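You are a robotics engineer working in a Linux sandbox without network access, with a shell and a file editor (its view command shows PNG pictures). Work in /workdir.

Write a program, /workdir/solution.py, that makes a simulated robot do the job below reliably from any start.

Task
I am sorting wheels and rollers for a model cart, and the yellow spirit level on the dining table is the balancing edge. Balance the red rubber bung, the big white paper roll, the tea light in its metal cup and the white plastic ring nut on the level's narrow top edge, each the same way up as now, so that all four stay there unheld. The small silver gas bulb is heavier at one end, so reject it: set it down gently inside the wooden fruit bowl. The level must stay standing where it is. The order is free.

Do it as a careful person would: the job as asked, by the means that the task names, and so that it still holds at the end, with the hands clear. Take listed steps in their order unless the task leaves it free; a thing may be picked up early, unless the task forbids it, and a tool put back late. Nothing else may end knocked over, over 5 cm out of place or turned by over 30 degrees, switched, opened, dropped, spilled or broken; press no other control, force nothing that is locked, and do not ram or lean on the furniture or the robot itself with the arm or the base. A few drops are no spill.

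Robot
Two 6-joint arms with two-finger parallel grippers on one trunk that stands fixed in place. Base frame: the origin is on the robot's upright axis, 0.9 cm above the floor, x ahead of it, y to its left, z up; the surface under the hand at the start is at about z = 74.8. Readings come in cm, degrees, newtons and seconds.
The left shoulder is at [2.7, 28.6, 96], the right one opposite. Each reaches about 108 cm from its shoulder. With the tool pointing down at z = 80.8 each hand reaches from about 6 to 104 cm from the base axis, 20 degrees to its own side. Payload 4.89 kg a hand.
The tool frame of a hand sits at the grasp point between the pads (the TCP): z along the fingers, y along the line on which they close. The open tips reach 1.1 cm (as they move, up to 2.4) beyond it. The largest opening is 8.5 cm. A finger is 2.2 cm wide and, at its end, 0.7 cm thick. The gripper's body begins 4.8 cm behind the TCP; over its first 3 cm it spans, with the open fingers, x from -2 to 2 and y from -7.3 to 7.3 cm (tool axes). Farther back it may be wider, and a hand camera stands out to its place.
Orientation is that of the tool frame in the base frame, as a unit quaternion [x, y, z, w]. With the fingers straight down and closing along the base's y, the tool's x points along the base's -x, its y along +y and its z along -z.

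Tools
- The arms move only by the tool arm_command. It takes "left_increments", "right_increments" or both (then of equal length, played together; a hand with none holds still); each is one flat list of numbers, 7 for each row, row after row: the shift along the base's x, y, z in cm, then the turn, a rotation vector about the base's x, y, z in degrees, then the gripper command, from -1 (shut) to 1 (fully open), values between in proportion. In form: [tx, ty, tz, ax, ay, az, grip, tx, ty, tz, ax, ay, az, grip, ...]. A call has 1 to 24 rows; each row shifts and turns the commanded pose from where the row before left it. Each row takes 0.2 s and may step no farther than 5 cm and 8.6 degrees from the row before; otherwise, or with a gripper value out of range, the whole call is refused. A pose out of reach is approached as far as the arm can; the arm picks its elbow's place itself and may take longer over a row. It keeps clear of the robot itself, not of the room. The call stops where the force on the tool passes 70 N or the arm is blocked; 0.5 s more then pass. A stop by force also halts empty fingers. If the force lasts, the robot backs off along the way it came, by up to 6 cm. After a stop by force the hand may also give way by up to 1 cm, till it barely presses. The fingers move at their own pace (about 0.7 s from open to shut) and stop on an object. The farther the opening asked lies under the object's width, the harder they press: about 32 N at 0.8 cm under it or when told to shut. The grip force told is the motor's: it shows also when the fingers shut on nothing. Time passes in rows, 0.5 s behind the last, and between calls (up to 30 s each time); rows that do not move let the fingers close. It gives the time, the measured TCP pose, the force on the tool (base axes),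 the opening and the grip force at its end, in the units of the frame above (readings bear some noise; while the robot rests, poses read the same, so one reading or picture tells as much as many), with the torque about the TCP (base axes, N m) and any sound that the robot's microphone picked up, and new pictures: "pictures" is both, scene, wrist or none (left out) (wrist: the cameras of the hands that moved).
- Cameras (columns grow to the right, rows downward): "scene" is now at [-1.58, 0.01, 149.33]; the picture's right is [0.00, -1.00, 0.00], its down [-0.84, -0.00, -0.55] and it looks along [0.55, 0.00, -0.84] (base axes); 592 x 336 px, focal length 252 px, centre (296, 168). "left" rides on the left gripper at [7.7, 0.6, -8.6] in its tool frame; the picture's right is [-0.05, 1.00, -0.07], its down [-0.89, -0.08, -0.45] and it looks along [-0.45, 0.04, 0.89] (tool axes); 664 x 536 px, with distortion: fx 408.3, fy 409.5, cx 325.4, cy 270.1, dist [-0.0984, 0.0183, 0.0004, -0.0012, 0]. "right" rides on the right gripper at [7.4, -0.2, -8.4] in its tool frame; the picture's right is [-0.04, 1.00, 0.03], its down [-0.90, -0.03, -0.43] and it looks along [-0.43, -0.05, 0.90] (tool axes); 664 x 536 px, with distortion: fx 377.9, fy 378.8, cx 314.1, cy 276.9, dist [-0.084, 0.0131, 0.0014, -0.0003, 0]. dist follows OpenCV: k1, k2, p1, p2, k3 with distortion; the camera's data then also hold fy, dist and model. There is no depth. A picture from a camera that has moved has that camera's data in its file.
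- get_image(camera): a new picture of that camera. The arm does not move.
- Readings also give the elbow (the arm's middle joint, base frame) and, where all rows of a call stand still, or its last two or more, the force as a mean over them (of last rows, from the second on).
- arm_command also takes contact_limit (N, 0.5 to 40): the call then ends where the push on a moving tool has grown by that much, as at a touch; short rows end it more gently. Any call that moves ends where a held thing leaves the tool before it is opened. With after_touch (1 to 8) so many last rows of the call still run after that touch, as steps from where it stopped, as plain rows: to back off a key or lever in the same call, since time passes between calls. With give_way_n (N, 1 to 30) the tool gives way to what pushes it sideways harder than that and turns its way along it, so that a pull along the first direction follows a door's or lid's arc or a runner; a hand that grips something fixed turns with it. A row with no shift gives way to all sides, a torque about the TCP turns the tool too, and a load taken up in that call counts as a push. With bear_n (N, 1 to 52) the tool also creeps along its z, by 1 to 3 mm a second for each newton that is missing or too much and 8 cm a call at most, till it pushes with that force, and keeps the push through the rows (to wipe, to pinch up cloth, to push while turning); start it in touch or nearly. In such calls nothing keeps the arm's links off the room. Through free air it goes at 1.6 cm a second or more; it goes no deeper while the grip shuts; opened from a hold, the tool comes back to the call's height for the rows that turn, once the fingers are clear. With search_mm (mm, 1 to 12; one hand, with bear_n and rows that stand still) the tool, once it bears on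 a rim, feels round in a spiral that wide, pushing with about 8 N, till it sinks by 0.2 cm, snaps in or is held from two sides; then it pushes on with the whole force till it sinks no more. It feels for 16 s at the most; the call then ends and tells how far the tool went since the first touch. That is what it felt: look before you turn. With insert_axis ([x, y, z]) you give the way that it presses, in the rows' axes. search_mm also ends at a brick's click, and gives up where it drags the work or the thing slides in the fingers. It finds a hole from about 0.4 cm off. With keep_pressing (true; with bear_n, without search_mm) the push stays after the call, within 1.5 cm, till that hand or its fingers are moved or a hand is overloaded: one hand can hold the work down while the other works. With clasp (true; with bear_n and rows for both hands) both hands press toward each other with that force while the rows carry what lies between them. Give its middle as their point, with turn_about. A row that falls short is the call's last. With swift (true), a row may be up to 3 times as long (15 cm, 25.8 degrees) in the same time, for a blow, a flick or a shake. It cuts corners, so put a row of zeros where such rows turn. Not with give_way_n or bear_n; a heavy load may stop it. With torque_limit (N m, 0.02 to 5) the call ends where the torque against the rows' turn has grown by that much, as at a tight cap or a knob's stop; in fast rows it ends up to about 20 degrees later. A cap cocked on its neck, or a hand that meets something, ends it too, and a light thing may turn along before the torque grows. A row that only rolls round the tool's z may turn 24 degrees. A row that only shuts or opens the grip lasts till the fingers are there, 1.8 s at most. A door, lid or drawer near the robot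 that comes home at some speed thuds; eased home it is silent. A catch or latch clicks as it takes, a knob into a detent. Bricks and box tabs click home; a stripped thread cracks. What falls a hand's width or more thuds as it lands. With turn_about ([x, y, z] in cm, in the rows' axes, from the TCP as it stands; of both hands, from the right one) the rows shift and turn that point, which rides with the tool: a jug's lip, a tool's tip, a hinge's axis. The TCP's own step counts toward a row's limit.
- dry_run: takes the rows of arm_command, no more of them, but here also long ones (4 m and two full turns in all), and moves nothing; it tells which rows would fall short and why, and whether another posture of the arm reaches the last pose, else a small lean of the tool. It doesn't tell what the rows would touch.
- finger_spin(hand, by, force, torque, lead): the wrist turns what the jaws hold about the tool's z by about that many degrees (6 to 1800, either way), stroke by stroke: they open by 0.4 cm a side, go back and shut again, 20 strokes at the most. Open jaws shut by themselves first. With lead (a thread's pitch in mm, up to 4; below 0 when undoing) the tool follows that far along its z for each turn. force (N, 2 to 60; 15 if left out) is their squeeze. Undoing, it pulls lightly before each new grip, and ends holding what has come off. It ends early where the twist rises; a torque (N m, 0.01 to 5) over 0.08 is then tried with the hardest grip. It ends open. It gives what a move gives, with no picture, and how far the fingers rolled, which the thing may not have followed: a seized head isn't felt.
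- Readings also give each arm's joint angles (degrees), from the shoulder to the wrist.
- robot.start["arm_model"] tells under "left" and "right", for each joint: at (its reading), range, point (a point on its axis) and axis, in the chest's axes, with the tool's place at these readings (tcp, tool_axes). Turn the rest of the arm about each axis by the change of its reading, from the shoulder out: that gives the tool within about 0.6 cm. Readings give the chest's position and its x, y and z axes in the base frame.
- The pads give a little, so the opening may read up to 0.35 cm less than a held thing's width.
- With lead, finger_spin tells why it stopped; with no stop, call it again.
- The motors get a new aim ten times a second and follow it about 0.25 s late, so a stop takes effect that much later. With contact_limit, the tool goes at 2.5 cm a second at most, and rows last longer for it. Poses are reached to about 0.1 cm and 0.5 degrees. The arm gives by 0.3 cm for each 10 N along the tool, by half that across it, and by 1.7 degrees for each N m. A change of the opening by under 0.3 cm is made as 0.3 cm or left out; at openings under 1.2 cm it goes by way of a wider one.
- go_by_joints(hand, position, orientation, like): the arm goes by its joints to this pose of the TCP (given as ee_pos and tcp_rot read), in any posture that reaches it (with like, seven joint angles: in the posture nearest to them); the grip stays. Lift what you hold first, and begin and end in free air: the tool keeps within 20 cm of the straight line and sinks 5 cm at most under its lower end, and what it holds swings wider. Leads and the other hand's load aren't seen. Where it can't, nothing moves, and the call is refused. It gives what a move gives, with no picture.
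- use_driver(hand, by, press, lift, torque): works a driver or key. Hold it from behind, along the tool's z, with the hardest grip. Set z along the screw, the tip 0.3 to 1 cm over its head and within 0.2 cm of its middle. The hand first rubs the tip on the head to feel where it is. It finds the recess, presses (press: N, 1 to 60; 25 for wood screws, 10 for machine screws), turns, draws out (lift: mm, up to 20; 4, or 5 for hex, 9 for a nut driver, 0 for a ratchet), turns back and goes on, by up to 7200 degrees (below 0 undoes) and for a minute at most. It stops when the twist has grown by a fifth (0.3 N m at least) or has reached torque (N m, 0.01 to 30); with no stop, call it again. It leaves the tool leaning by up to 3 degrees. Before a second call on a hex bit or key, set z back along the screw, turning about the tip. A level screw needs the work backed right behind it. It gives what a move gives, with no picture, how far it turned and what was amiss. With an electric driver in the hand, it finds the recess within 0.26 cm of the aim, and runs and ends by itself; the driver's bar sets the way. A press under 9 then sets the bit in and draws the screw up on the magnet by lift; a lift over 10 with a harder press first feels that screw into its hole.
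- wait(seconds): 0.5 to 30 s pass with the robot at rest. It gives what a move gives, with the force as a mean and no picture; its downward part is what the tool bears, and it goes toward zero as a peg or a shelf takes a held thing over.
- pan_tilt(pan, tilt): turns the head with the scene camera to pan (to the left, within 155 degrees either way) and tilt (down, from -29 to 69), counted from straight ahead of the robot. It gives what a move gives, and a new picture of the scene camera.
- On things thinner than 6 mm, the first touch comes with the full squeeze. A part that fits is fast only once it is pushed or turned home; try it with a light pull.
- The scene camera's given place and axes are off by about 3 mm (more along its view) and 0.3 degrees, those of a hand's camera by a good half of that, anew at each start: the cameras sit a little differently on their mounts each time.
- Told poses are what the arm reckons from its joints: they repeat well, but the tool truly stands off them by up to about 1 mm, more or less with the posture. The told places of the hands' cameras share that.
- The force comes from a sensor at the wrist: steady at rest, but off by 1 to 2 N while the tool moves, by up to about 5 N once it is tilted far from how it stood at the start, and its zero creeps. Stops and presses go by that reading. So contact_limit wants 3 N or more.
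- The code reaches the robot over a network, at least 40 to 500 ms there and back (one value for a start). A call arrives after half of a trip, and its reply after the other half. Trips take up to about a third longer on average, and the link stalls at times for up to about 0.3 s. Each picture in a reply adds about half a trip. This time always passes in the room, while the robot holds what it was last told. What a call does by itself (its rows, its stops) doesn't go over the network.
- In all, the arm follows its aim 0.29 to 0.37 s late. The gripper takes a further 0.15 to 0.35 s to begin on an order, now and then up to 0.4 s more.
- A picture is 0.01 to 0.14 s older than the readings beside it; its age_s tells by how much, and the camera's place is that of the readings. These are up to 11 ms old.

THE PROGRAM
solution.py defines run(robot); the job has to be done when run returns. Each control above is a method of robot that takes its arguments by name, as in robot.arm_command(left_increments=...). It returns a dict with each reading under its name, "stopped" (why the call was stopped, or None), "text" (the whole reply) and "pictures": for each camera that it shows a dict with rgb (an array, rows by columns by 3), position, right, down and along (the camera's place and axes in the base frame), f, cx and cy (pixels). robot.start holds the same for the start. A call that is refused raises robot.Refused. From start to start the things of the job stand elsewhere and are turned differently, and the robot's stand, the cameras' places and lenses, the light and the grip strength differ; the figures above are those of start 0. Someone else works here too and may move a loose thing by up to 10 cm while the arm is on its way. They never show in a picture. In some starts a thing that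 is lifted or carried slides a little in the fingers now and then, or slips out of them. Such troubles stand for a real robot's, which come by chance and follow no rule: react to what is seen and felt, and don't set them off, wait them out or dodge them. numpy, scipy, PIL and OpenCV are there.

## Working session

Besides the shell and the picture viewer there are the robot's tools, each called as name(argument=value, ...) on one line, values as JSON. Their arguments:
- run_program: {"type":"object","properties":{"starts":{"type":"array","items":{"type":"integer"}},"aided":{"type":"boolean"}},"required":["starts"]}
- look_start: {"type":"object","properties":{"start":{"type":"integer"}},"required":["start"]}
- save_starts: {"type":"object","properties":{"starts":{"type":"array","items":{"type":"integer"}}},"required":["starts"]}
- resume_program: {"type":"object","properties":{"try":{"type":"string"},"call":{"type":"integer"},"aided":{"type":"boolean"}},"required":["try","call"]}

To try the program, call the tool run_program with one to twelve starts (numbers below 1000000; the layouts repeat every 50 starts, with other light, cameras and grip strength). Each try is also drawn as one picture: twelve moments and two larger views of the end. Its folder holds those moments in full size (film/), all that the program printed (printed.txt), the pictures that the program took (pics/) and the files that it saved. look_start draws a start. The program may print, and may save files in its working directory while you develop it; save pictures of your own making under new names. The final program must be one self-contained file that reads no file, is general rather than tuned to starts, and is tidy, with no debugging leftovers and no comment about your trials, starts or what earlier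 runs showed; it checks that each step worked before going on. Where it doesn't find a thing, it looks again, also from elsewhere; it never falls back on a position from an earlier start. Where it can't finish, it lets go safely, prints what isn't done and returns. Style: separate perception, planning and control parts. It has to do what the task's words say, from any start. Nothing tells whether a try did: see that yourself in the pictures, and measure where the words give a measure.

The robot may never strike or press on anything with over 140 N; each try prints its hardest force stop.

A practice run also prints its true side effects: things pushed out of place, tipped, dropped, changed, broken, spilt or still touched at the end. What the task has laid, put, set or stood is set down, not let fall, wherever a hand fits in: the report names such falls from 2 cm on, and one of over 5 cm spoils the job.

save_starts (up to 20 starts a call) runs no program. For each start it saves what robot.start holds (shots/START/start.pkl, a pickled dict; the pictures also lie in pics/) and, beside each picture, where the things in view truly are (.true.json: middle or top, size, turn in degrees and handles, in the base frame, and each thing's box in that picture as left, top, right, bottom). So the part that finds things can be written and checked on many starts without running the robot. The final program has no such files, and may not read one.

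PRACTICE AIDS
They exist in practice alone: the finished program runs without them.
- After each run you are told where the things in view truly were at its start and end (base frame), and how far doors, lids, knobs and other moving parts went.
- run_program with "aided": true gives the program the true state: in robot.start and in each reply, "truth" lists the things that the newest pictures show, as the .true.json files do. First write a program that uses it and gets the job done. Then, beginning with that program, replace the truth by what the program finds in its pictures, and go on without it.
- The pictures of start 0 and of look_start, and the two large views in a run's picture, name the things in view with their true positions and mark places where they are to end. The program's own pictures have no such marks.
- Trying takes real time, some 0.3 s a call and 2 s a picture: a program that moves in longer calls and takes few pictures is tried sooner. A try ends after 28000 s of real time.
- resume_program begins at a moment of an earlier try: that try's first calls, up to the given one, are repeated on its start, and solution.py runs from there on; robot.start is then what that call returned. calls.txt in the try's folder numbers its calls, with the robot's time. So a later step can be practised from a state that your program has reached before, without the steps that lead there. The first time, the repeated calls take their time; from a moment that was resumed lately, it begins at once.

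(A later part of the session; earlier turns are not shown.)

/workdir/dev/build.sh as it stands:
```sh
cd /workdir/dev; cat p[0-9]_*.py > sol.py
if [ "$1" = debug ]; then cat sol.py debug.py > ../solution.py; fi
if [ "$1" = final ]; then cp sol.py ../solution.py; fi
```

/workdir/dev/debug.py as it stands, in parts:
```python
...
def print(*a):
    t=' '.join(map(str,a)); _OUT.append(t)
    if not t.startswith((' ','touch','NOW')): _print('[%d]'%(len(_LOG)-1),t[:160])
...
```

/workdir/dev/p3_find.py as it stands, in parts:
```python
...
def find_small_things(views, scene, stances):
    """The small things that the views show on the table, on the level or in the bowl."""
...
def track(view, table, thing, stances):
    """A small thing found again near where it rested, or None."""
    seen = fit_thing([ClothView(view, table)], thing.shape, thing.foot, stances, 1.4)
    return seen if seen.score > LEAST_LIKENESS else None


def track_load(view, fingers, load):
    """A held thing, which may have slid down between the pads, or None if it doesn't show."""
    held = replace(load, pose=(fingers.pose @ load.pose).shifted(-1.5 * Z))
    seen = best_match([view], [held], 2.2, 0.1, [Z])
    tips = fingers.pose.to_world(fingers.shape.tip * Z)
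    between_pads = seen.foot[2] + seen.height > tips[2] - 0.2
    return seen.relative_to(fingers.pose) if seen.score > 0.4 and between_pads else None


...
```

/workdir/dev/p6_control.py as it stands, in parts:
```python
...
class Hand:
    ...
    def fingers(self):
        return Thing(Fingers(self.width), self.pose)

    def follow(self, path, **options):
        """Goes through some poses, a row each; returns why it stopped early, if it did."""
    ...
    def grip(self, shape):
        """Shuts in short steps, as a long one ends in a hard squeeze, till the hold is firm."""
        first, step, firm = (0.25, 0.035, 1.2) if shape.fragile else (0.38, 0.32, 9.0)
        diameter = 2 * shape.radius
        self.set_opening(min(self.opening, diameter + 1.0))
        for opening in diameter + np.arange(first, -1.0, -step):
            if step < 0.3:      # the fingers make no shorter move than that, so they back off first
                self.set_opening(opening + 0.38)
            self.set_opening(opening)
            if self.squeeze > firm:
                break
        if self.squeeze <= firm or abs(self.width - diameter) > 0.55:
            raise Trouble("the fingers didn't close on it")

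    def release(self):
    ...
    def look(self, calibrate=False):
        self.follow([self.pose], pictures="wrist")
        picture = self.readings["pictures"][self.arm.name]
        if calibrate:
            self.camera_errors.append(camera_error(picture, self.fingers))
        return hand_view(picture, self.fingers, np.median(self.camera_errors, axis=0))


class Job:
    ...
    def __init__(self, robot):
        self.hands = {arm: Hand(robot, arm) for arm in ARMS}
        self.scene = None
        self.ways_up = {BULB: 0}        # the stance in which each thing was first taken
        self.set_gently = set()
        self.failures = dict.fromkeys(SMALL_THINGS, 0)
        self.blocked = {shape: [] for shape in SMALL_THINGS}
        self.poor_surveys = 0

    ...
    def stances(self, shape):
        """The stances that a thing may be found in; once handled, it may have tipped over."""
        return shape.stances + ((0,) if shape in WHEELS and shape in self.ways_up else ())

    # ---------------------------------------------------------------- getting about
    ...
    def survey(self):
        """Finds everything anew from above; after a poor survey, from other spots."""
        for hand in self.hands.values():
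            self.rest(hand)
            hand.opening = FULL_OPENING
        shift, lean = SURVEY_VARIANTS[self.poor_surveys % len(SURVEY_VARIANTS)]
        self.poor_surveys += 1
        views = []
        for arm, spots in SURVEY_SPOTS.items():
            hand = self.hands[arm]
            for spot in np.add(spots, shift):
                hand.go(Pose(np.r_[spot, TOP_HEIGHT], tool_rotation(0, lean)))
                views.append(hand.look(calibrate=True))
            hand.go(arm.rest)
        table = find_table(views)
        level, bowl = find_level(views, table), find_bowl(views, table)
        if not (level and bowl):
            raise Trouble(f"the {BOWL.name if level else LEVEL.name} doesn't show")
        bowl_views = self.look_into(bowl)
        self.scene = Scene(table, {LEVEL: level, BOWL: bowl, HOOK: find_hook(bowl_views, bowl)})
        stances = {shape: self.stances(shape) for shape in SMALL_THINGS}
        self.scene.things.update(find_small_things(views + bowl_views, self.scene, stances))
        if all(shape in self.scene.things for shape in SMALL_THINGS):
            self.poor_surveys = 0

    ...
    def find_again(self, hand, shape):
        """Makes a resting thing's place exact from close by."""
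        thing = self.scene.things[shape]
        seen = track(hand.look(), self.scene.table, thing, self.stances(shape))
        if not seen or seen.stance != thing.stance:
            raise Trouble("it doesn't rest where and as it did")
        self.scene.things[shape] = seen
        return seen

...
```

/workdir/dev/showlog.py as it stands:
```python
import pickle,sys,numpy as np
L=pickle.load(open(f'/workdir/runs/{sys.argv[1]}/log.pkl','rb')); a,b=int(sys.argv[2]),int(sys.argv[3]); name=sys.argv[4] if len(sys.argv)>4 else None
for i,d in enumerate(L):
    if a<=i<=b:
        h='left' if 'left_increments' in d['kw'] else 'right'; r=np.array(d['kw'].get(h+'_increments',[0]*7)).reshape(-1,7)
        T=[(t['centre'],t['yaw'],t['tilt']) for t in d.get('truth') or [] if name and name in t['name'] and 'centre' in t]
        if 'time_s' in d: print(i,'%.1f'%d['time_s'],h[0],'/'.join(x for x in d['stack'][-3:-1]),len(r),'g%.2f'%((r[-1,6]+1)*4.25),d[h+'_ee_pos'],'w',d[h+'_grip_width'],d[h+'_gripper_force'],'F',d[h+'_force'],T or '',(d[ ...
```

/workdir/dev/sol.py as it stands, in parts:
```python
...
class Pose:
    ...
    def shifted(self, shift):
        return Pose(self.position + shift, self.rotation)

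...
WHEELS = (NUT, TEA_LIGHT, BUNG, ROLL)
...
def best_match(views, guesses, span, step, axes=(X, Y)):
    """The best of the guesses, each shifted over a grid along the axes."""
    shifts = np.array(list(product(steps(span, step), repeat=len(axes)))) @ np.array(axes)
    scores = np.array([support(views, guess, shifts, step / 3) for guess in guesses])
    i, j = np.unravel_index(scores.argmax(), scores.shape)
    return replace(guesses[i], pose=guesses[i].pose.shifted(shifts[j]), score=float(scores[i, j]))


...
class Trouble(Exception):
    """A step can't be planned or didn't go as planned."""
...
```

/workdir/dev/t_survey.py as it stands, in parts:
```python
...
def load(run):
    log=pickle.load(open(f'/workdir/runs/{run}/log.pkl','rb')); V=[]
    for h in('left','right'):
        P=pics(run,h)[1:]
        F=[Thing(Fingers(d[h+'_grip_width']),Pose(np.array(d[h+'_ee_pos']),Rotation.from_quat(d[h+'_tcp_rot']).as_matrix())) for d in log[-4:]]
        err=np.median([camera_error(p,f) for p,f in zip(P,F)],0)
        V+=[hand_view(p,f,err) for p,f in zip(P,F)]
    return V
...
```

View /workdir/runs/012_start20/film.png

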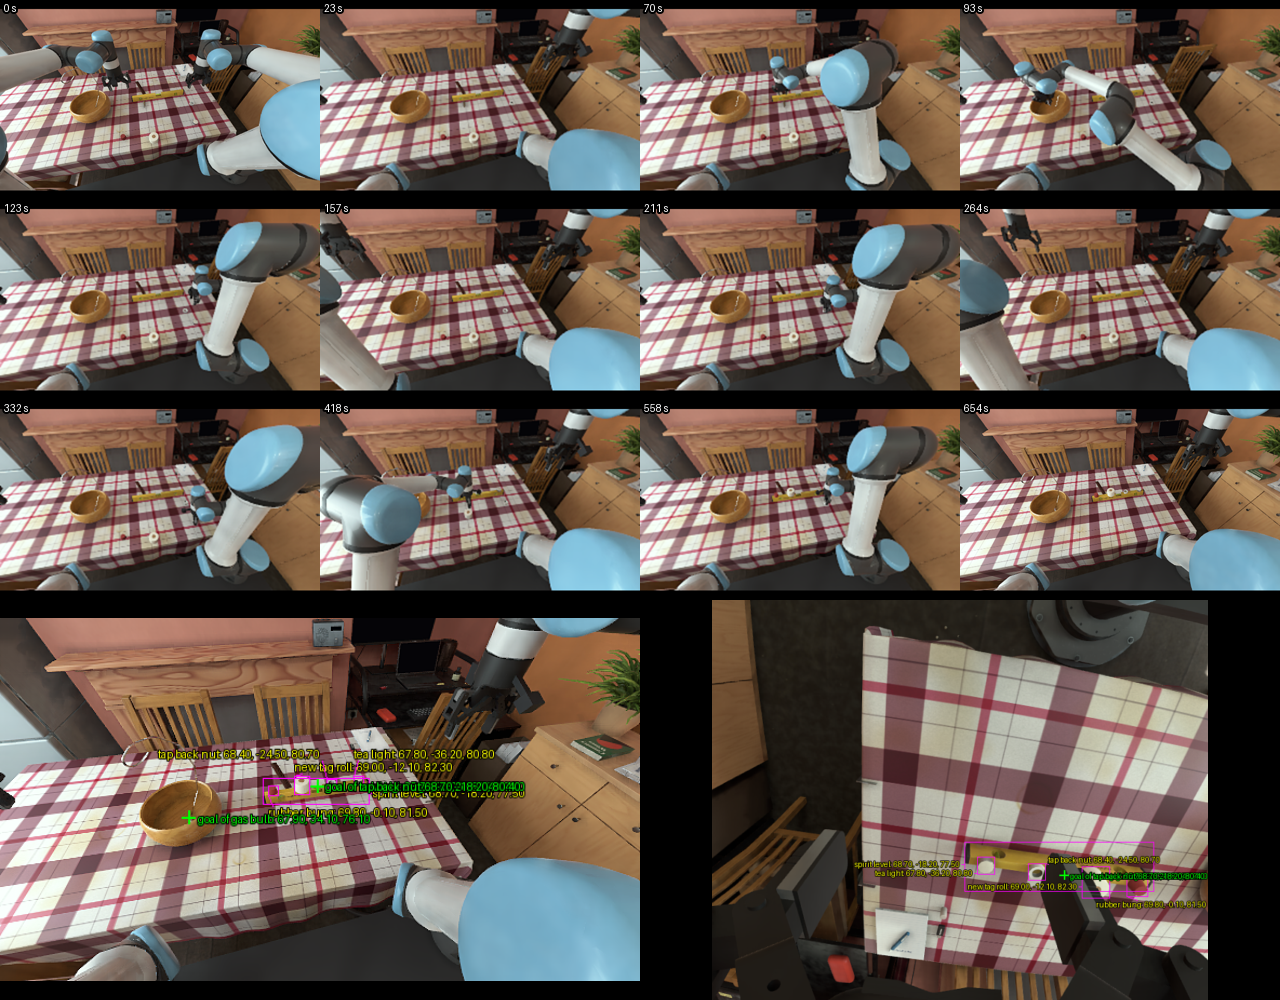

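```bash
cd /workdir/dev; python3 showlog.py 012_start22 27 32 bulb; python3 showlog.py 012_start22 99 121 tea | cut -c1-120; grep -h "grip asked" ../runs/012_*/out.txt | sort | awk '{printf "%s/%s/%s  ",$3,$4,$5}'; echo; python3 showlog.py 012_start20 86 94 nut;  python3 showlog.py 012_start20 180 187 roll
```

```text
27 70.6 l travel/move 24 g4.16 [43.8, 4.56, 89.49] w 4.14 0.0 F [0.4, 0.4, 0.0] [([43.3, 4.3, 76.5], -67.0, 0)] 
28 71.7 l find_again/look 1 g4.16 [43.8, 4.61, 89.47] w 4.14 0.0 F [0.6, 0.1, 0.1] [([43.3, 4.3, 76.5], -67.0, 0)] 
29 77.2 l transfer/reach_around 21 g4.16 [43.58, 4.39, 81.28] w 4.14 0.1 F [0.3, 0.4, 0.3] [([39.3, 7.5, 76.5], -89.0, 54)] 
30 78.3 l find_again/look 1 g4.16 [43.58, 4.38, 81.31] w 4.14 0.1 F [0.4, 0.0, 0.5] [([39.3, 7.5, 76.5], -89.0, 54)] 
31 80.7 l release/set_opening 4 g5.54 [43.58, 4.38, 81.31] w 5.55 0.1 F [0.1, 0.2, 0.4] [([39.3, 7.5, 76.5], -89.0, 54)] 
32 84.2 l recover/back_off 13 g5.54 [43.58, 4.37, 86.24] w 5.55 0.0 F [-0.2, 0.4, -0.7] [([39.3, 7.5, 76.5], -89.0, 54)] 
99 255.0 r transfer/reach_around 7 g6.12 [58.21, -28.84, 78.23] w 6.07 0.0 F [-0.1, 0.1, 0.1] [([58.3, -28.8, 76.4], 76.
100 257.1 r grip/set_opening 4 g4.72 [58.21, -28.84, 78.23] w 4.66 0.1 F [-0.2, 0.1, 0.4] [([58.3, -28.8, 76.4], 76.0, 0
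101 258.9 r grip/set_opening 4 g4.35 [58.21, -28.84, 78.23] w 4.4 0.0 F [-0.3, -0.1, 0.4] [([58.3, -28.8, 76.4], 76.0, 0
102 260.9 r grip/set_opening 4 g3.97 [58.21, -28.84, 78.23] w 4.0 0.6 F [-0.2, -0.4, 0.2] [([58.3, -28.8, 76.4], 76.0, 0
103 262.6 r grip/set_opening 4 g4.32 [58.21, -28.84, 78.23] w 4.29 0.2 F [0.1, 0.1, 0.1] [([58.3, -28.8, 76.4], 76.0, 0)
104 264.4 r grip/set_opening 4 g3.94 [58.21, -28.84, 78.23] w 4.0 0.2 F [-0.3, -0.2, 0.0] [([58.3, -28.8, 76.4], 76.0, 0
105 266.1 r grip/set_opening 4 g4.28 [58.21, -28.84, 78.23] w 4.29 0.3 F [-0.4, -0.1, 0.3] [([58.3, -28.8, 76.4], 76.0, 
106 267.8 r grip/set_opening 4 g3.90 [58.21, -28.84, 78.23] w 3.89 0.1 F [-0.3, -0.2, -0.1] [([58.3, -28.8, 76.4], 76.0,
107 269.5 r grip/set_opening 4 g4.25 [58.21, -28.84, 78.23] w 4.29 0.0 F [0.1, -0.3, 0.0] [([58.3, -28.8, 76.4], 76.0, 0
108 271.6 r grip/set_opening 4 g3.87 [58.21, -28.84, 78.23] w 3.89 0.1 F [0.1, 0.0, 0.5] [([58.3, -28.8, 76.4], 76.0, 0)
109 273.3 r grip/set_opening 4 g4.21 [58.21, -28.84, 78.23] w 4.14 0.0 F [-0.1, -0.1, 0.3] [([58.3, -28.8, 76.4], 76.0, 
110 275.0 r grip/set_opening 4 g3.83 [58.21, -28.84, 78.23] w 3.89 0.1 F [0.1, 0.0, 0.1] [([58.3, -28.8, 76.4], 76.0, 0)
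111 276.7 r grip/set_opening 4 g4.18 [58.21, -28.84, 78.23] w 4.14 0.1 F [-0.2, 0.0, 0.2] [([58.3, -28.8, 76.4], 76.0, 0
112 278.4 r grip/set_opening 4 g3.80 [58.21, -28.84, 78.23] w 3.77 0.0 F [0.2, -0.2, 0.1] [([58.3, -28.8, 76.4], 76.0, 0
113 280.1 r grip/set_opening 4 g4.14 [58.21, -28.84, 78.23] w 4.14 0.3 F [-0.1, -0.3, 0.4] [([58.3, -28.8, 76.4], 76.0, 
114 282.0 r grip/set_opening 4 g3.76 [58.21, -28.84, 78.23] w 3.77 0.0 F [0.1, -0.1, 0.3] [([58.3, -28.8, 76.4], 76.0, 0
115 283.7 r grip/set_opening 4 g4.11 [58.21, -28.84, 78.23] w 4.14 0.2 F [-0.5, 0.1, 0.4] [([58.3, -28.8, 76.4], 76.0, 0
116 285.6 r grip/set_opening 4 g3.73 [58.21, -28.84, 78.23] w 3.77 0.1 F [0.0, -0.1, 0.3] [([58.3, -28.8, 76.4], 76.0, 0
117 287.3 r grip/set_opening 4 g4.07 [58.21, -28.84, 78.23] w 4.03 0.1 F [0.1, 0.0, -0.1] [([58.3, -28.8, 76.4], 76.0, 0
118 289.0 r grip/set_opening 4 g3.69 [58.21, -28.84, 78.23] w 3.74 3.4 F [0.0, -0.1, 0.3] [([58.3, -28.8, 76.4], 76.0, 0
119 290.5 r go/move 3 g3.69 [58.18, -28.83, 80.26] w 3.74 3.6 F [-0.2, -0.4, -0.4] [([58.2, -28.8, 78.4], 76.0, 0)] 
120 291.6 r check_load/look 1 g3.69 [58.2, -28.83, 80.26] w 3.74 3.7 F [0.1, 0.0, -0.5] [([58.2, -28.8, 78.4], 76.0, 0)]
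121 294.9 r travel/move 11 g3.69 [66.97, -30.44, 85.47] w 3.74 3.8 F [-0.8, -0.1, -0.7] [([67.0, -30.4, 83.6], 130.0, 0)
1.50/1.72/16.8  1.50/1.77/17.8  1.50/1.81/19.4  2.98/3.31/16.4  2.98/3.32/19.6  2.98/3.37/22.8  3.18/3.28/15.8  3.18/3.43/16.1  3.50/3.76/16.5  3.50/3.77/15.5  3.66/3.72/3.2  3.66/3.72/4.0  3.69/3.74/3.4  5.74/5.92/15.8  5.74/5.92/16.4  5.74/5.95/16.7  5.74/5.99/14.4  
86 209.2 r grip/set_opening 4 g3.50 [49.32, -35.1, 77.51] w 3.52 0.1 F [-0.3, -0.1, 0.2] [([49.3, -35.1, 75.5], -32.0, 0)] 
87 210.8 r grip/set_opening 4 g3.18 [49.32, -35.1, 77.51] w 3.28 15.8 F [-0.2, -0.2, 0.6] [([49.3, -35.1, 75.5], -30.0, 0)] 
88 212.1 r go/move 3 g3.18 [49.33, -35.1, 79.55] w 3.28 15.7 F [-0.4, -0.1, -0.5] [([49.3, -35.1, 77.5], -30.0, 0)] 
89 213.0 r check_load/look 1 g3.18 [49.32, -35.1, 79.53] w 3.28 15.7 F [-0.4, -0.1, -0.2] [([49.3, -35.1, 77.5], -30.0, 0)] 
90 216.1 r travel/move 11 g3.18 [67.75, -36.26, 84.71] w 4.2 0.1 F [-0.5, 0.3, 0.4] [([56.8, -39.5, 76.2], -45.0, 20)] stopped in row 11 (right hand): the held thing left the tool; the commanded pose is now the measured one
91 217.0 r check_load/look 1 g3.18 [67.76, -36.28, 84.69] w 3.2 0.0 F [-0.9, 0.4, 0.4] [([57.1, -38.8, 75.5], -18.0, 0)] 
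92 219.1 r release/set_opening 4 g4.60 [67.76, -36.28, 84.69] w 4.6 0.0 F [-0.6, 0.1, 0.3] [([57.1, -38.8, 75.5], -18.0, 0)] 
93 222.4 r recover/back_off 13 g4.60 [67.75, -36.24, 89.72] w 4.6 0.0 F [-0.4, -0.1, 0.1] [([57.1, -38.8, 75.5], -18.0, 0)] 
94 225.9 r travel/move 14 g4.60 [35.96, -45.05, 121.95] w 4.6 0.0 F [-0.8, -0.2, -0.4] [([57.1, -38.8, 75.5], -18.0, 0)] 
180 411.1 l grip/set_opening 4 g5.74 [32.63, -6.62, 77.85] w 5.95 16.7 F [0.0, 0.7, 0.9] [([32.6, -6.6, 77.1], 41.0, 0)] 
181 413.0 l go/move 6 g5.74 [32.61, -6.59, 81.77] w 5.95 16.4 F [-0.1, 0.4, -0.9] [([32.6, -6.6, 81.1], 41.0, 0)] 
182 414.0 l check_load/look 1 g5.74 [32.61, -6.59, 81.76] w 5.95 16.6 F [0.1, 0.4, -0.9] [([32.6, -6.6, 81.1], 41.0, 0)] 
183 417.5 l travel/move 21 g5.74 [57.01, -8.04, 83.18] w 5.8 0.1 F [0.1, 0.2, 0.2] [([52.1, -6.5, 77.1], 46.0, 0)] stopped in row 14 (left hand): the held thing left the tool; the commanded pose is now the measured one
184 418.4 l check_load/look 1 g5.74 [57.01, -8.04, 83.17] w 5.8 0.0 F [0.6, 0.2, 0.3] [([52.1, -6.5, 77.1], 46.0, 0)] 
185 420.5 l release/set_opening 4 g7.20 [57.01, -8.04, 83.17] w 7.2 0.1 F [0.4, 0.2, 0.3] [([52.1, -6.5, 77.1], 46.0, 0)] 
186 423.8 l recover/back_off 13 g7.20 [57.0, -8.01, 88.14] w 7.2 0.0 F [0.1, 0.7, 0.1] [([52.1, -6.5, 77.1], 46.0, 0)] 
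187 428.4 l travel/move 19 g7.20 [35.87, 44.9, 121.95] w 7.2 0.0 F [0.5, -0.1, 0.2] [([52.1, -6.5, 77.1], 46.0, 0)] 
```

```bash
cd /workdir/dev; cat > grips.py <<'E'
import pickle,glob,sys,numpy as np
for f in sorted(glob.glob('/workdir/runs/%s/log.pkl'%sys.argv[1])):
    L=pickle.load(open(f,'rb')); seq=[]; out=[]
    for i,d in enumerate(L):
        if 'grip' in d.get('stack',[]) and 'time_s' in d:
            h='left' if 'left_increments' in d['kw'] else 'right'
            seq.append('%.3f>%.2f%s'%((d['kw'][h+'_increments'][-1]+1)*4.25,d[h+'_grip_width'],'(%.1f)'%d[h+'_gripper_force'] if d[h+'_gripper_force']>0.45 else ''))
        elif seq:
            if len(seq)>6: print(f.split('/')[-2],h[0],' '.join(seq))
            seq=[]
E
python3 grips.py '01*'
```

```text
011_start10 r 4.720>4.75 4.350>4.36 3.970>3.96 4.300>4.36 3.920>3.96 4.250>4.25 3.870>3.85 4.200>4.25 3.820>3.85 4.150>4.18 3.770>3.74 4.100>4.18 3.720>3.74 4.050>4.03 3.670>3.74(1.9) 4.000>4.00 3.620>3.74(3.0) 3.950>4.00 3.570>3.74(3.5)
011_start11 l 4.720>4.68 4.350>4.39 3.970>4.00 4.300>4.29 3.920>3.87 4.250>4.29 3.870>3.87 4.200>4.21 3.820>3.80 4.150>4.21 3.770>3.80 4.100>4.08 3.720>3.77(1.4) 4.050>4.00 3.670>3.77(0.8) 4.000>4.03 3.620>3.72(3.0) 3.950>3.95 3.570>3.72(5.8)
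011_start12 l 4.720>4.68 4.350>4.39 3.970>4.01 4.300>4.27 3.920>3.89 4.250>4.27 3.870>3.89 4.200>4.20 3.820>3.79 4.150>4.20 3.770>3.79 4.100>4.08 3.720>3.77(1.8) 4.050>4.03 3.670>3.77(3.2) 4.000>4.03 3.620>3.77(3.1) 3.950>4.03 3.570>3.77(4.9)
011_start13 l 4.720>4.74 4.350>4.40 3.970>4.00 4.300>4.33 3.920>3.92 4.250>4.22 3.870>3.92 4.200>4.22 3.820>3.81 4.150>4.11 3.770>3.81 4.100>4.11 3.720>3.74(0.6) 4.050>4.03 3.670>3.74 4.000>4.03 3.620>3.74(3.0) 3.950>4.00 3.570>3.51 3.900>3.92 3.520>3.51 3.850>3.85 3.470>3.44 3.800>3.85 3.420>3.44 3.750>3.74 3.370>3.33(0.5) 3.700>3.74 3.320>3.33 3.650>3.63 3.270>3.33(2.8) 3.600>3.59 3.220>3.33(4.1)
011_start15 r 4.720>4.72 4.350>4.32(0.5) 3.970>4.03 4.300>4.32 3.920>3.93 4.250>4.22 3.870>3.93 4.200>4.19 3.820>3.80 4.150>4.12 3.770>3.83 4.100>4.12 3.720>3.76(1.7) 4.050>4.03 3.670>3.76(5.4)
011_start17 r 4.720>4.72 4.350>4.32 3.970>4.04 4.300>4.32 3.920>3.93 4.250>4.24 3.870>3.93 4.200>4.24 3.820>3.83 4.150>4.12 3.770>3.83 4.100>4.12 3.720>3.76(0.7) 4.050>4.04 3.670>3.76(2.8) 4.000>4.04 3.620>3.76(2.7) 3.950>4.00 3.570>3.76(4.2)
011_start26 r 4.720>4.72 4.350>4.33 3.970>4.03 4.300>4.33 3.920>3.93 4.250>4.24 3.870>3.93 4.200>4.24 3.820>3.84 4.150>4.12 3.770>3.84 4.100>4.12 3.720>3.80(2.1) 4.050>4.03 3.670>3.76(3.4)
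011_start27 r 4.720>4.68 4.350>4.37 3.970>3.96 4.300>4.27 3.920>3.96 4.250>4.27 3.870>3.89 4.200>4.15 3.820>3.77 4.150>4.15 3.770>3.77 4.100>4.08 3.720>3.77 4.050>4.08 3.670>3.77(0.9) 4.000>4.03 3.620>3.77(2.5) 3.950>4.03 3.570>3.77(3.6)
011_start31 r 4.720>4.75 4.350>4.36 3.970>3.96 4.300>4.29 3.920>3.96 4.250>4.29 3.870>3.87 4.200>4.16 3.820>3.87 4.150>4.16 3.770>3.76 4.100>4.07 3.720>3.76 4.050>4.07 3.670>3.72(1.9) 4.000>4.00 3.620>3.72(3.4)
011_start7 r 4.720>4.71 4.350>4.32 3.970>4.05 4.300>4.32 3.920>3.91 4.250>4.23 3.870>3.91 4.200>4.23 3.820>3.84 4.150>4.12 3.770>3.84 4.100>4.12 3.720>3.75(1.6) 4.050>4.05 3.670>3.75(3.7)
011_start8 r 4.720>4.72 4.350>4.32 3.970>4.00 4.300>4.32 3.920>3.92 4.250>4.20 3.870>3.92 4.200>4.20 3.820>3.80 4.150>4.12 3.770>3.80 4.100>4.12 3.720>3.76(1.1) 4.050>4.04 3.670>3.76(2.7) 4.000>4.04 3.620>3.76(2.6) 3.950>4.04 3.570>3.76(3.4)
011_start9 l 4.720>4.80 4.350>4.40 3.970>4.00 4.300>4.28 3.920>3.88 4.250>4.28 3.870>3.88 4.200>4.20 3.820>3.80 4.150>4.20 3.770>3.80 4.100>4.12 3.720>3.72(0.7) 4.050>4.00 3.670>3.72(0.9) 4.000>4.04 3.620>3.72(4.2)
012_start20 r 4.720>4.72 4.350>4.32 3.970>4.00 4.315>4.32 3.935>3.93 4.280>4.32 3.900>3.93 4.245>4.20 3.865>3.93 4.210>4.20 3.830>3.80 4.175>4.20 3.795>3.80 4.140>4.12 3.760>3.80 4.105>4.12 3.725>3.76(0.5) 4.070>4.04 3.690>3.76 4.035>4.04 3.655>3.72(4.0)
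012_start21 r 4.720>4.73 4.350>4.32 3.970>4.00 4.315>4.32 3.935>3.93 4.280>4.32 3.900>3.93 4.245>4.23 3.865>3.93 4.210>4.23 3.830>3.84 4.175>4.23 3.795>3.84 4.140>4.11 3.760>3.72(0.7) 4.105>4.11 3.725>3.72(0.7) 4.070>4.05 3.690>3.72 4.035>4.05 3.655>3.72(3.2)
012_start22 r 4.720>4.66 4.350>4.40 3.970>4.00(0.6) 4.315>4.29 3.935>4.00 4.280>4.29 3.900>3.89 4.245>4.29 3.865>3.89 4.210>4.14 3.830>3.89 4.175>4.14 3.795>3.77 4.140>4.14 3.760>3.77 4.105>4.14 3.725>3.77 4.070>4.03 3.690>3.74(3.4)
```

```bash
cd /workdir/runs; ls 011_start15; for s in 11 12 13 15 17 9; do echo $s; tail -n 4 011_start$s/printed.txt | cut -c1-200; done; cd ../dev; python3 - <<'E'
import pickle,glob,numpy as np
free=[]
for f in sorted(glob.glob('/workdir/runs/0*/log.pkl')):
    L=pickle.load(open(f,'rb')); seq=[]
    for i,d in enumerate(L):
        if 'time_s' not in d or 'kw' not in d: continue
        h='left' if 'left_increments' in d['kw'] else 'right'
        if d[h+'_grip_width']>8: free.append(d[h+'_gripper_force'])
        T=[t for t in d.get('truth') or [] if t['name']=='tea light' and 'centre' in t]
        if T and np.linalg.norm(np.array(T[0]['centre'])-d[h+'_ee_pos'])<3.5 and d[h+'_grip_width']<3.85 and T[0]['centre'][2]>77.6:
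            seq.append('%.2f/%.1f'%(d[h+'_grip_width'],d[h+'_gripper_force']))
    if seq: print(f.split('/')[-2],' '.join(seq[:9]))
free=np.array(free); print(free.mean(),free.std(),np.percentile(free,[50,90,99,100]))
E
```

```text
calls.txt
film
film.png
log.pkl
out.txt
pics
printed.txt
solution.py
11
12
[59] TROUBLE ring nut the right arm stopped short (stopped in row 17 (right hand): the held thing left the tool; the commanded pose is now the measured one)
[143] TROUBLE ring nut it is not where it was
[151] TROUBLE ring nut it is not where it was
13
[30] TROUBLE gas bulb it is not where it was
[133] TROUBLE paper roll the left arm stopped short (stopped in row 9 (left hand): the held thing left the tool; the commanded pose is now the measured one)
15
[59] TROUBLE ring nut the right arm stopped short (stopped in row 11 (right hand): the held thing left the tool; the commanded pose is now the measured one)
[97] TROUBLE rubber bung it is not where it was
17
9
[52] TROUBLE ring nut it is not where it was
[61] TROUBLE tea light it is not where it was
[97] TROUBLE paper roll the left arm stopped short (stopped in row 7 (left hand): the held thing left the tool; the commanded pose is now the measured one)
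[106] TROUBLE ring nut it is not where it was
005_start1 3.12/20.3 3.12/19.9 3.12/19.3 3.12/20.0 3.12/20.0 3.12/20.0 3.12/20.2
010_start0 3.72/7.6 3.72/6.8 3.72/7.2 3.72/7.0 3.72/7.0
010_start3 3.71/18.8 3.71/18.8 3.71/18.8 3.71/18.1 3.71/18.9
011_start10 3.74/3.2 3.74/3.1 3.74/3.0 3.74/3.3 3.74/3.1
011_start11 3.72/5.7 3.72/6.1 3.72/6.1 3.72/6.0 3.72/6.8
011_start12 3.77/4.9 3.77/4.7 3.77/4.9 3.77/4.6 3.77/4.8
011_start13 3.33/3.9 3.33/4.0 3.33/4.7 3.33/4.8 3.33/4.6
011_start15 3.76/5.8 3.76/4.8 3.76/5.1 3.76/4.8 3.76/5.5
011_start17 3.76/4.6 3.76/4.3 3.76/4.5 3.76/3.7 3.76/4.2
011_start26 3.76/3.2 3.76/3.5 3.76/3.3 3.76/4.0 3.80/3.5
011_start27 3.77/4.4 3.77/4.1 3.77/4.0 3.77/4.0 3.77/4.2
011_start31 3.72/3.6 3.72/3.4 3.72/3.2 3.72/3.4 3.72/3.6 3.72/3.2 3.72/3.3
011_start7 3.75/5.1 3.75/4.1 3.75/4.9 3.75/4.7 3.75/4.6
011_start8 3.76/4.0 3.76/4.0 3.76/3.3 3.76/3.6 3.76/3.7
011_start9 3.72/4.6 3.72/4.3 3.72/4.8 3.72/4.4 3.72/4.6
012_start20 3.72/3.8 3.72/3.8 3.72/3.7
012_start21 3.72/3.1 3.72/3.3 3.72/2.6 3.72/2.9 3.72/4.1
012_start22 3.74/3.6 3.74/3.7 3.74/3.8 3.74/3.6 3.74/3.4
0.06016691957511381 0.06096569396336854 [0.1 0.1 0.2 0.3]
```

```bash
cd /workdir/dev; python3 - <<'E'
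import re
s=open('p6_control.py').read()
s=s.replace('''        first, step, firm = (0.25, 0.035, 1.2) if shape.fragile else (0.38, 0.32, 9.0)
''','''        first, step, firm = (0.25, 0.045, 0.6) if shape.fragile else (0.38, 0.32, 9.0)
''')
s=s.replace('''            if self.squeeze > firm:
                break
        if self.squeeze <= firm or abs(self.width - diameter) > 0.55:
            raise Trouble("the fingers didn't close on it")
''','''            if self.squeeze > firm / 3 and self.mean_squeeze() > firm:
                if abs(self.width - diameter) < 0.6:
                    return
                break
        raise Trouble("the fingers didn't close on it")

    def mean_squeeze(self):
        squeezes = [self.squeeze]
        while len(squeezes) < 6 and np.mean(squeezes) < 2:      # a light one is blurred by noise
            self.follow([self.pose])
            squeezes.append(self.squeeze)
        return np.mean(squeezes)
''')
s=s.replace('''        self.set_gently = set()
''','''        self.close_looks = {}           # each thing as it was last seen from close by
        self.set_gently = set()
''')
s=s.replace('''        """The stances that a thing may be found in; once handled, it may have tipped over."""
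        return shape.stances + ((0,) if shape in WHEELS and shape in self.ways_up else ())
''','''        """The stances that a thing may be found in; one that fell or is missed may have tipped."""
        astray = shape in self.ways_up and (shape not in self.set_gently or self.poor_surveys > 1)
        return {*shape.stances, 0} if astray else shape.stances
''')
s=s.replace('''        self.scene.things.update(find_small_things(views + bowl_views, self.scene, stances))
''','''        for shape, thing in find_small_things(views + bowl_views, self.scene, stances).items():
            close = self.close_looks.get(shape)
            unmoved = close and np.linalg.norm(close.position - thing.position) < 1.2
            self.scene.things[shape] = close if unmoved else thing
''')
s=s.replace('''        seen = track(hand.look(), self.scene.table, thing, self.stances(shape))
''','''        seen = self.close_looks[shape] = track(hand.look(), self.scene.table, thing, self.stances(shape))
''')
open('p6_control.py','w').write(s)
s=open('p3_find.py').read()
s=s.replace("held = replace(load, pose=(fingers.pose @ load.pose).shifted(-1.5 * Z))\n    seen = best_match([view], [held], 2.2, 0.1, [Z])","held = replace(load, pose=(fingers.pose @ load.pose).shifted(-1.8 * Z))\n    seen = best_match([view], [held], 2.0, 0.1, [Z])")
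open('p3_find.py','w').write(s)
E
sh build.sh debug; python3 -c "import sol"
```

```text
(no output)
```

run_program(starts=[23,24,25,26,27,28,29,30,31,32,33,34], aided=true)

```text
start 23: the program ran to its end; ended at 461 s after 162 calls; force stops 0; side effects: none; picture: runs/013_start23/film.png
truly, at the start (base frame, cm): rubber bung middle [58.4, 15.5, 78.0], turned -73.0 degrees; spirit level middle [72.7, -7.8, 79.2], turned -86.0 degrees; new tag roll middle [43.8, -5.7, 78.8], turned 15.0 degrees; tea light middle [49.1, 2.6, 77.3], turned -46.0 degrees; tap back nut middle [54.2, -44.7, 77.2], turned 85.0 degrees; gas bulb middle [51.5, 14.9, 77.5], turned 120.0 degrees; fruit bowl top [68.7, 44.9, 77.8], turned -58.0 degrees; fruit bowl middle [68.7, 44.9, 94.9], turned -58.0 degrees; comb middle [87.2, 22.6, 76.9], turned 42.0 degrees
truly, at the end (base frame, cm): rubber bung middle [71.3, 10.4, 83.2], turned -68.0 degrees; spirit level middle [72.7, -7.8, 79.2], turned -86.0 degrees; new tag roll middle [73.2, -14.0, 84.0], turned 19.0 degrees; tea light middle [72.1, -1.4, 82.5], turned -41.0 degrees; tap back nut middle [74.1, -25.7, 82.4], turned 94.0 degrees; gas bulb middle [65.4, 42.5, 78.6], turned -90.0 degrees; fruit bowl top [68.7, 44.9, 77.8], turned -58.0 degrees
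[162] Done: the four wheels stand on the level and the bulb lies in the bowl.

start 24: the program ran to its end; ended at 508 s after 186 calls; force stops 0; side effects: none; picture: runs/013_start24/film.png
truly, at the start (base frame, cm): rubber bung middle [45.4, 18.3, 76.1], turned -88.0 degrees; spirit level middle [75.8, -13.3, 77.3], turned -95.0 degrees; new tag roll middle [52.3, 3.3, 77.0], turned -5.0 degrees; tea light middle [67.0, -33.4, 75.5], turned -146.0 degrees; tap back nut middle [68.6, -23.8, 75.3], turned -81.0 degrees; gas bulb middle [66.7, 10.8, 75.6], turned -37.0 degrees; fruit bowl top [78.6, 39.9, 75.9], turned -46.0 degrees; fruit bowl middle [78.6, 39.9, 93.0], turned -46.0 degrees; lip balm middle [97.3, -38.5, 76.2], turned -94.0 degrees
truly, at the end (base frame, cm): rubber bung middle [77.3, 4.8, 81.3], turned -92.0 degrees; spirit level middle [75.8, -13.3, 77.3], turned -95.0 degrees; new tag roll middle [76.4, -7.0, 82.2], turned -10.0 degrees; tea light middle [74.3, -31.2, 80.7], turned -71.0 degrees; tap back nut middle [75.3, -19.5, 80.5], turned 4.0 degrees; gas bulb middle [75.1, 42.1, 76.8], turned 10.0 degrees; fruit bowl top [78.6, 39.9, 75.9], turned -46.0 degrees
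[30] Looking again: gas bulb: it doesn't rest where and as it did
[186] Done: the four wheels stand on the level and the bulb lies in the bowl.

start 25: the program ran to its end; ended at 508 s after 205 calls; force stops 0; side effects: none; picture: runs/013_start25/film.png
truly, at the start (base frame, cm): rubber bung middle [46.1, -10.6, 76.8], turned -74.0 degrees; spirit level middle [67.1, -28.1, 78.0], turned 89.0 degrees; new tag roll middle [66.0, 0.3, 77.6], turned -62.0 degrees; tea light middle [38.5, -27.5, 76.1], turned 113.0 degrees; tap back nut middle [48.3, -44.7, 76.0], turned -136.0 degrees; gas bulb middle [45.7, 5.7, 76.3], turned 175.0 degrees; fruit bowl top [62.0, 30.3, 76.6], turned -24.0 degrees; fruit bowl middle [62.0, 30.3, 93.7], turned -24.0 degrees; lip balm middle [89.3, -52.0, 76.9], turned -129.0 degrees; comb middle [84.5, 0.4, 75.7], turned 23.0 degrees
truly, at the end (base frame, cm): rubber bung middle [67.4, -10.5, 82.0], turned -75.0 degrees; spirit level middle [67.1, -28.1, 78.0], turned 89.0 degrees; new tag roll middle [67.0, -34.4, 82.8], turned -63.0 degrees; tea light middle [67.1, -21.6, 81.3], turned 113.0 degrees; tap back nut middle [66.9, -46.6, 81.2], turned -138.0 degrees; gas bulb middle [60.3, 26.8, 77.4], turned -70.0 degrees; fruit bowl top [62.0, 30.3, 76.6], turned -24.0 degrees
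[41] Looking again: gas bulb: the fruit bowl is not where it was
[205] Done: the four wheels stand on the level and the bulb lies in the bowl.

start 26: the program ran to its end; ended at 483 s after 194 calls; force stops 0; side effects: none; picture: runs/013_start26/film.png
truly, at the start (base frame, cm): rubber bung middle [66.7, -5.3, 76.5], turned 178.0 degrees; spirit level middle [71.8, -1.6, 77.7], turned -83.0 degrees; new tag roll middle [42.1, 0.4, 77.3], turned -31.0 degrees; tea light middle [56.3, -36.7, 75.8], turned -7.0 degrees; tap back nut middle [46.9, -43.6, 75.7], turned -20.0 degrees; gas bulb middle [40.8, 18.4, 76.0], turned -101.0 degrees; fruit bowl top [49.3, 52.4, 76.3], turned -121.0 degrees; lip balm middle [94.2, -19.9, 76.6], turned -51.0 degrees; fruit bowl middle [49.3, 52.4, 93.4], turned -121.0 degrees; comb middle [89.0, 24.2, 75.4], turned -45.0 degrees
truly, at the end (base frame, cm): rubber bung middle [71.1, 4.8, 81.7], turned 93.0 degrees; spirit level middle [71.8, -1.6, 77.7], turned -83.0 degrees; new tag roll middle [69.8, 16.6, 82.5], turned -36.0 degrees; tea light middle [72.6, -7.9, 81.0], turned -11.0 degrees; tap back nut middle [73.9, -19.4, 80.9], turned -17.0 degrees; gas bulb middle [47.1, 55.8, 77.1], turned 10.0 degrees; fruit bowl top [49.3, 52.4, 76.3], turned -121.0 degrees
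[58] Looking again: ring nut: stopped in row 3 (right hand): the held thing left the tool
[194] Done: the four wheels stand on the level and the bulb lies in the bowl.

start 27: the program did not end by itself; ended at 56 s after 26 calls; force stops 0; side effects: none; picture: runs/013_start27/film.png
truly, at the start (base frame, cm): rubber bung middle [61.6, 11.2, 76.6], turned -138.0 degrees; spirit level middle [71.5, -3.5, 77.8], turned -77.0 degrees; new tag roll middle [39.7, 12.1, 77.5], turned 156.0 degrees; tea light middle [71.7, -36.3, 76.0], turned 7.0 degrees; tap back nut middle [54.8, -4.4, 75.8], turned 144.0 degrees; gas bulb middle [52.6, 19.6, 76.1], turned 32.0 degrees; fruit bowl top [52.7, 41.2, 76.4], turned -161.0 degrees; fruit bowl middle [52.7, 41.2, 93.6], turned -161.0 degrees; comb middle [85.0, 18.8, 75.5], turned 34.0 degrees; lip balm middle [98.1, -27.6, 76.7], turned -57.0 degrees
truly, at the end (base frame, cm): rubber bung middle [61.6, 11.2, 76.6], turned -138.0 degrees; spirit level middle [71.5, -3.5, 77.8], turned -77.0 degrees; new tag roll middle [39.7, 12.1, 77.5], turned 156.0 degrees; tea light middle [71.7, -36.3, 76.0], turned 7.0 degrees; tap back nut middle [54.8, -4.4, 75.8], turned 144.0 degrees; gas bulb middle [52.6, 19.6, 76.1], turned 32.0 degrees; fruit bowl top [52.7, 41.2, 76.4], turned -161.0 degrees; fruit bowl middle [52.7, 41.2, 93.6], turned -161.0 degrees

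start 28: the program ran to its end; ended at 392 s after 155 calls; force stops 0; side effects: none; picture: runs/013_start28/film.png
truly, at the start (base frame, cm): rubber bung middle [55.6, -12.5, 76.6], turned 108.0 degrees; spirit level middle [73.1, -7.7, 77.8], turned 105.0 degrees; new tag roll middle [53.5, 18.1, 77.4], turned 142.0 degrees; tea light middle [46.1, -3.0, 75.9], turned 146.0 degrees; tap back nut middle [60.6, -45.1, 75.8], turned -168.0 degrees; gas bulb middle [61.0, 10.2, 76.1], turned 55.0 degrees; fruit bowl top [60.3, 45.9, 76.4], turned -67.0 degrees; fruit bowl middle [60.3, 45.9, 93.5], turned -67.0 degrees; comb middle [88.3, 17.0, 75.5], turned -29.0 degrees
truly, at the end (base frame, cm): rubber bung middle [74.8, -13.8, 81.8], turned 103.0 degrees; spirit level middle [73.1, -7.7, 77.8], turned 105.0 degrees; new tag roll middle [68.5, 9.7, 82.6], turned 147.0 degrees; tea light middle [71.4, -1.7, 81.1], turned 151.0 degrees; tap back nut middle [77.7, -25.2, 81.0], turned -156.0 degrees; gas bulb middle [56.8, 43.5, 77.2], turned 130.0 degrees; fruit bowl top [60.3, 45.9, 76.4], turned -67.0 degrees
[155] Done: the four wheels stand on the level and the bulb lies in the bowl.

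start 29: the program ran to its end; ended at 425 s after 160 calls; force stops 0; side effects: none; picture: runs/013_start29/film.png
truly, at the start (base frame, cm): rubber bung middle [49.0, -20.8, 77.8], turned 48.0 degrees; spirit level middle [65.9, -8.7, 79.0], turned 85.0 degrees; new tag roll middle [54.1, 7.6, 78.6], turned 176.0 degrees; tea light middle [54.1, -46.1, 77.1], turned 55.0 degrees; tap back nut middle [56.4, -27.7, 77.0], turned -90.0 degrees; gas bulb middle [41.5, 9.4, 77.3], turned 59.0 degrees; fruit bowl top [63.2, 35.9, 77.6], turned -164.0 degrees; fruit bowl middle [63.2, 35.9, 94.7], turned -164.0 degrees; lip balm middle [89.3, -43.6, 77.9], turned -44.0 degrees
truly, at the end (base frame, cm): rubber bung middle [66.4, -2.2, 83.0], turned 45.0 degrees; spirit level middle [65.9, -8.7, 79.0], turned 85.0 degrees; new tag roll middle [67.4, 9.2, 83.8], turned 171.0 degrees; tea light middle [65.5, -15.2, 82.3], turned 51.0 degrees; tap back nut middle [64.5, -26.6, 82.2], turned -155.0 degrees; gas bulb middle [62.8, 39.8, 78.4], turned 170.0 degrees; fruit bowl top [63.2, 35.9, 77.6], turned -164.0 degrees
[160] Done: the four wheels stand on the level and the bulb lies in the bowl.

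start 30: the program did not end by itself; ended at 47 s after 26 calls; force stops 0; side effects: none; picture: runs/013_start30/film.png
truly, at the start (base frame, cm): rubber bung middle [34.5, 8.6, 76.8], turned 128.0 degrees; spirit level middle [71.9, -8.2, 78.0], turned -87.0 degrees; new tag roll middle [44.5, -9.1, 77.6], turned -179.0 degrees; tea light middle [63.8, -5.8, 76.1], turned -27.0 degrees; tap back nut middle [46.1, -36.9, 76.0], turned 53.0 degrees; gas bulb middle [53.7, 20.5, 76.3], turned -69.0 degrees; fruit bowl top [52.7, 49.5, 76.6], turned 64.0 degrees; fruit bowl middle [52.7, 49.5, 93.7], turned 64.0 degrees; comb middle [84.3, 9.5, 75.7], turned -74.0 degrees
truly, at the end (base frame, cm): rubber bung middle [34.5, 8.6, 76.8], turned 128.0 degrees; spirit level middle [71.9, -8.2, 78.0], turned -87.0 degrees; new tag roll middle [44.5, -9.1, 77.6], turned -179.0 degrees; tea light middle [63.8, -5.8, 76.1], turned -27.0 degrees; tap back nut middle [46.1, -36.9, 76.0], turned 53.0 degrees; gas bulb middle [53.7, 20.5, 76.3], turned -69.0 degrees; fruit bowl top [52.7, 49.5, 76.6], turned 64.0 degrees; fruit bowl middle [52.7, 49.5, 93.7], turned 64.0 degrees

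start 31: the program ran to its end; ended at 653 s after 236 calls; force stops 0; side effects: none; picture: runs/013_start31/film.png
truly, at the start (base frame, cm): rubber bung middle [39.7, 13.9, 76.9], turned -52.0 degrees; spirit level middle [65.2, -2.1, 78.1], turned 82.0 degrees; new tag roll middle [41.9, -22.6, 77.8], turned 47.0 degrees; tea light middle [56.0, -30.1, 76.3], turned -103.0 degrees; tap back nut middle [60.8, -37.6, 76.1], turned -52.0 degrees; gas bulb middle [37.2, 7.4, 76.4], turned -86.0 degrees; fruit bowl top [53.5, 44.6, 76.7], turned 54.0 degrees; fruit bowl middle [53.5, 44.6, 93.8], turned 54.0 degrees; comb middle [91.4, 8.0, 75.8], turned -75.0 degrees; lip balm middle [88.9, -36.1, 77.0], turned -99.0 degrees
truly, at the end (base frame, cm): rubber bung middle [66.1, 4.2, 82.1], turned -54.0 degrees; spirit level middle [65.2, -2.1, 78.1], turned 82.0 degrees; new tag roll middle [67.7, 15.7, 83.0], turned 56.0 degrees; tea light middle [64.5, -8.4, 81.5], turned -101.0 degrees; tap back nut middle [62.8, -20.0, 81.3], turned -46.0 degrees; gas bulb middle [51.3, 41.3, 77.6], turned -30.0 degrees; fruit bowl top [53.5, 44.6, 76.7], turned 54.0 degrees
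[109] Looking again: rubber bung: stopped in row 7 (left hand): the held thing left the tool
[166] Looking again: paper roll: stopped in row 9 (right hand): the held thing left the tool
[236] Done: the four wheels stand on the level and the bulb lies in the bowl.

start 32: the program ran to its end; ended at 498 s after 196 calls; force stops 0; side effects: none; picture: runs/013_start32/film.png
truly, at the start (base frame, cm): rubber bung middle [50.4, 3.7, 76.6], turned 158.0 degrees; spirit level middle [71.0, 2.2, 77.8], turned -81.0 degrees; new tag roll middle [39.6, -4.9, 77.4], turned -91.0 degrees; tea light middle [62.5, -17.2, 75.9], turned -74.0 degrees; tap back nut middle [76.9, -28.1, 75.8], turned 146.0 degrees; gas bulb middle [55.0, 20.7, 76.1], turned 62.0 degrees; fruit bowl top [69.1, 47.0, 76.4], turned -42.0 degrees; fruit bowl middle [69.1, 47.0, 93.5], turned -42.0 degrees; comb middle [83.3, 21.6, 75.5], turned -21.0 degrees
truly, at the end (base frame, cm): rubber bung middle [70.0, 8.4, 81.8], turned 158.0 degrees; spirit level middle [71.0, 2.2, 77.8], turned -81.0 degrees; new tag roll middle [68.4, 20.1, 82.6], turned -90.0 degrees; tea light middle [72.0, -4.1, 81.1], turned -87.0 degrees; tap back nut middle [73.7, -15.7, 81.0], turned 145.0 degrees; gas bulb middle [67.0, 43.6, 77.2], turned -30.0 degrees; fruit bowl top [69.1, 47.0, 76.4], turned -42.0 degrees
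[110] Looking again: rubber bung: stopped in row 4 (left hand): the held thing left the tool
[196] Done: the four wheels stand on the level and the bulb lies in the bowl.

start 33: the program ran to its end; ended at 465 s after 185 calls; force stops 0; side effects: none; picture: runs/013_start33/film.png
truly, at the start (base frame, cm): rubber bung middle [55.5, -3.4, 77.0], turned 85.0 degrees; spirit level middle [68.8, -2.3, 78.2], turned 97.0 degrees; new tag roll middle [51.4, -16.3, 77.8], turned 62.0 degrees; tea light middle [45.9, -4.6, 76.3], turned 178.0 degrees; tap back nut middle [43.4, -15.2, 76.2], turned -35.0 degrees; gas bulb middle [54.3, 13.5, 76.5], turned 155.0 degrees; fruit bowl top [77.3, 39.7, 76.8], turned -55.0 degrees; fruit bowl middle [77.3, 39.7, 93.9], turned -55.0 degrees; lip balm middle [91.9, -36.9, 77.1], turned -77.0 degrees; comb middle [87.7, 12.3, 75.9], turned 32.0 degrees
truly, at the end (base frame, cm): rubber bung middle [66.6, 15.7, 82.2], turned 82.0 degrees; spirit level middle [68.8, -2.3, 78.2], turned 97.0 degrees; new tag roll middle [70.8, -20.1, 83.0], turned 60.0 degrees; tea light middle [68.0, 3.9, 81.5], turned 176.0 degrees; tap back nut middle [69.4, -8.4, 81.4], turned -83.0 degrees; gas bulb middle [75.0, 36.3, 77.7], turned 150.0 degrees; fruit bowl top [77.3, 39.7, 76.8], turned -55.0 degrees
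[116] Looking again: paper roll: it doesn't rest where and as it did
[185] Done: the four wheels stand on the level and the bulb lies in the bowl.

start 34: the program ran to its end; ended at 407 s after 158 calls; force stops 0; side effects: none; picture: runs/013_start34/film.png
truly, at the start (base frame, cm): rubber bung middle [52.1, -2.3, 77.3], turned 105.0 degrees; spirit level middle [65.7, -26.5, 78.5], turned -111.0 degrees; new tag roll middle [36.6, -15.4, 78.2], turned 91.0 degrees; tea light middle [57.5, -16.3, 76.7], turned 118.0 degrees; tap back nut middle [70.6, -53.4, 76.5], turned -128.0 degrees; gas bulb middle [39.3, 14.1, 76.8], turned -27.0 degrees; fruit bowl top [52.3, 36.4, 77.1], turned 1.0 degrees; fruit bowl middle [52.3, 36.4, 94.3], turned 1.0 degrees; lip balm middle [90.1, -48.1, 77.4], turned -82.0 degrees
truly, at the end (base frame, cm): rubber bung middle [67.9, -20.8, 82.5], turned 103.0 degrees; spirit level middle [65.7, -26.5, 78.5], turned -111.0 degrees; new tag roll middle [63.2, -32.5, 83.4], turned 90.0 degrees; tea light middle [72.1, -10.1, 81.9], turned 115.0 degrees; tap back nut middle [59.1, -43.5, 81.7], turned -129.0 degrees; gas bulb middle [50.7, 32.8, 78.0], turned -30.0 degrees; fruit bowl top [52.3, 36.4, 77.1], turned 1.0 degrees
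[158] Done: the four wheels stand on the level and the bulb lies in the bowl.
```

```bash
cd /workdir/runs; for s in 27 30; do ls -la 013_start$s; cat 013_start$s/printed.txt; tail -n 3 013_start$s/calls.txt; done; free -m; cat /sys/fs/cgroup/memory.max /sys/fs/cgroup/memory.peak /sys/fs/cgroup/memory.events 2>/dev/null
```

```text
total 1628
drwxr-xr-x  4 agent agent    4096 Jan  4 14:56 .
drwxr-xr-x 54 agent agent    4096 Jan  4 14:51 ..
-rw-r--r--  1 agent agent     559 Jan  1  1970 calls.txt
drwxr-xr-x  2 agent agent    4096 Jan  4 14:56 film
-rw-r--r--  1 agent agent 1573569 Jan  1  1970 film.png
drwxr-xr-x  2 agent agent    4096 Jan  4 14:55 pics
-rw-r--r--  1 agent agent       0 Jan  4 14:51 printed.txt
-rw-r--r--  1 agent agent   69328 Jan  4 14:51 solution.py
24 53.1 s arm_command
25 55.1 s arm_command
26 56.2 s arm_command
total 1492
drwxr-xr-x  4 agent agent    4096 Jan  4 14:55 .
drwxr-xr-x 54 agent agent    4096 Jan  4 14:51 ..
-rw-r--r--  1 agent agent     559 Jan  1  1970 calls.txt
drwxr-xr-x  2 agent agent    4096 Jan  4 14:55 film
-rw-r--r--  1 agent agent 1434663 Jan  1  1970 film.png
drwxr-xr-x  2 agent agent    4096 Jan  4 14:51 pics
-rw-r--r--  1 agent agent       0 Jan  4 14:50 printed.txt
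-rw-r--r--  1 agent agent   69328 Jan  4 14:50 solution.py
24 44.1 s arm_command
25 45.7 s arm_command
26 46.6 s arm_command
               total        used        free      shared  buff/cache   available
Mem:            3984         313        3724          13         143        3671
Swap:              0           0           0
```

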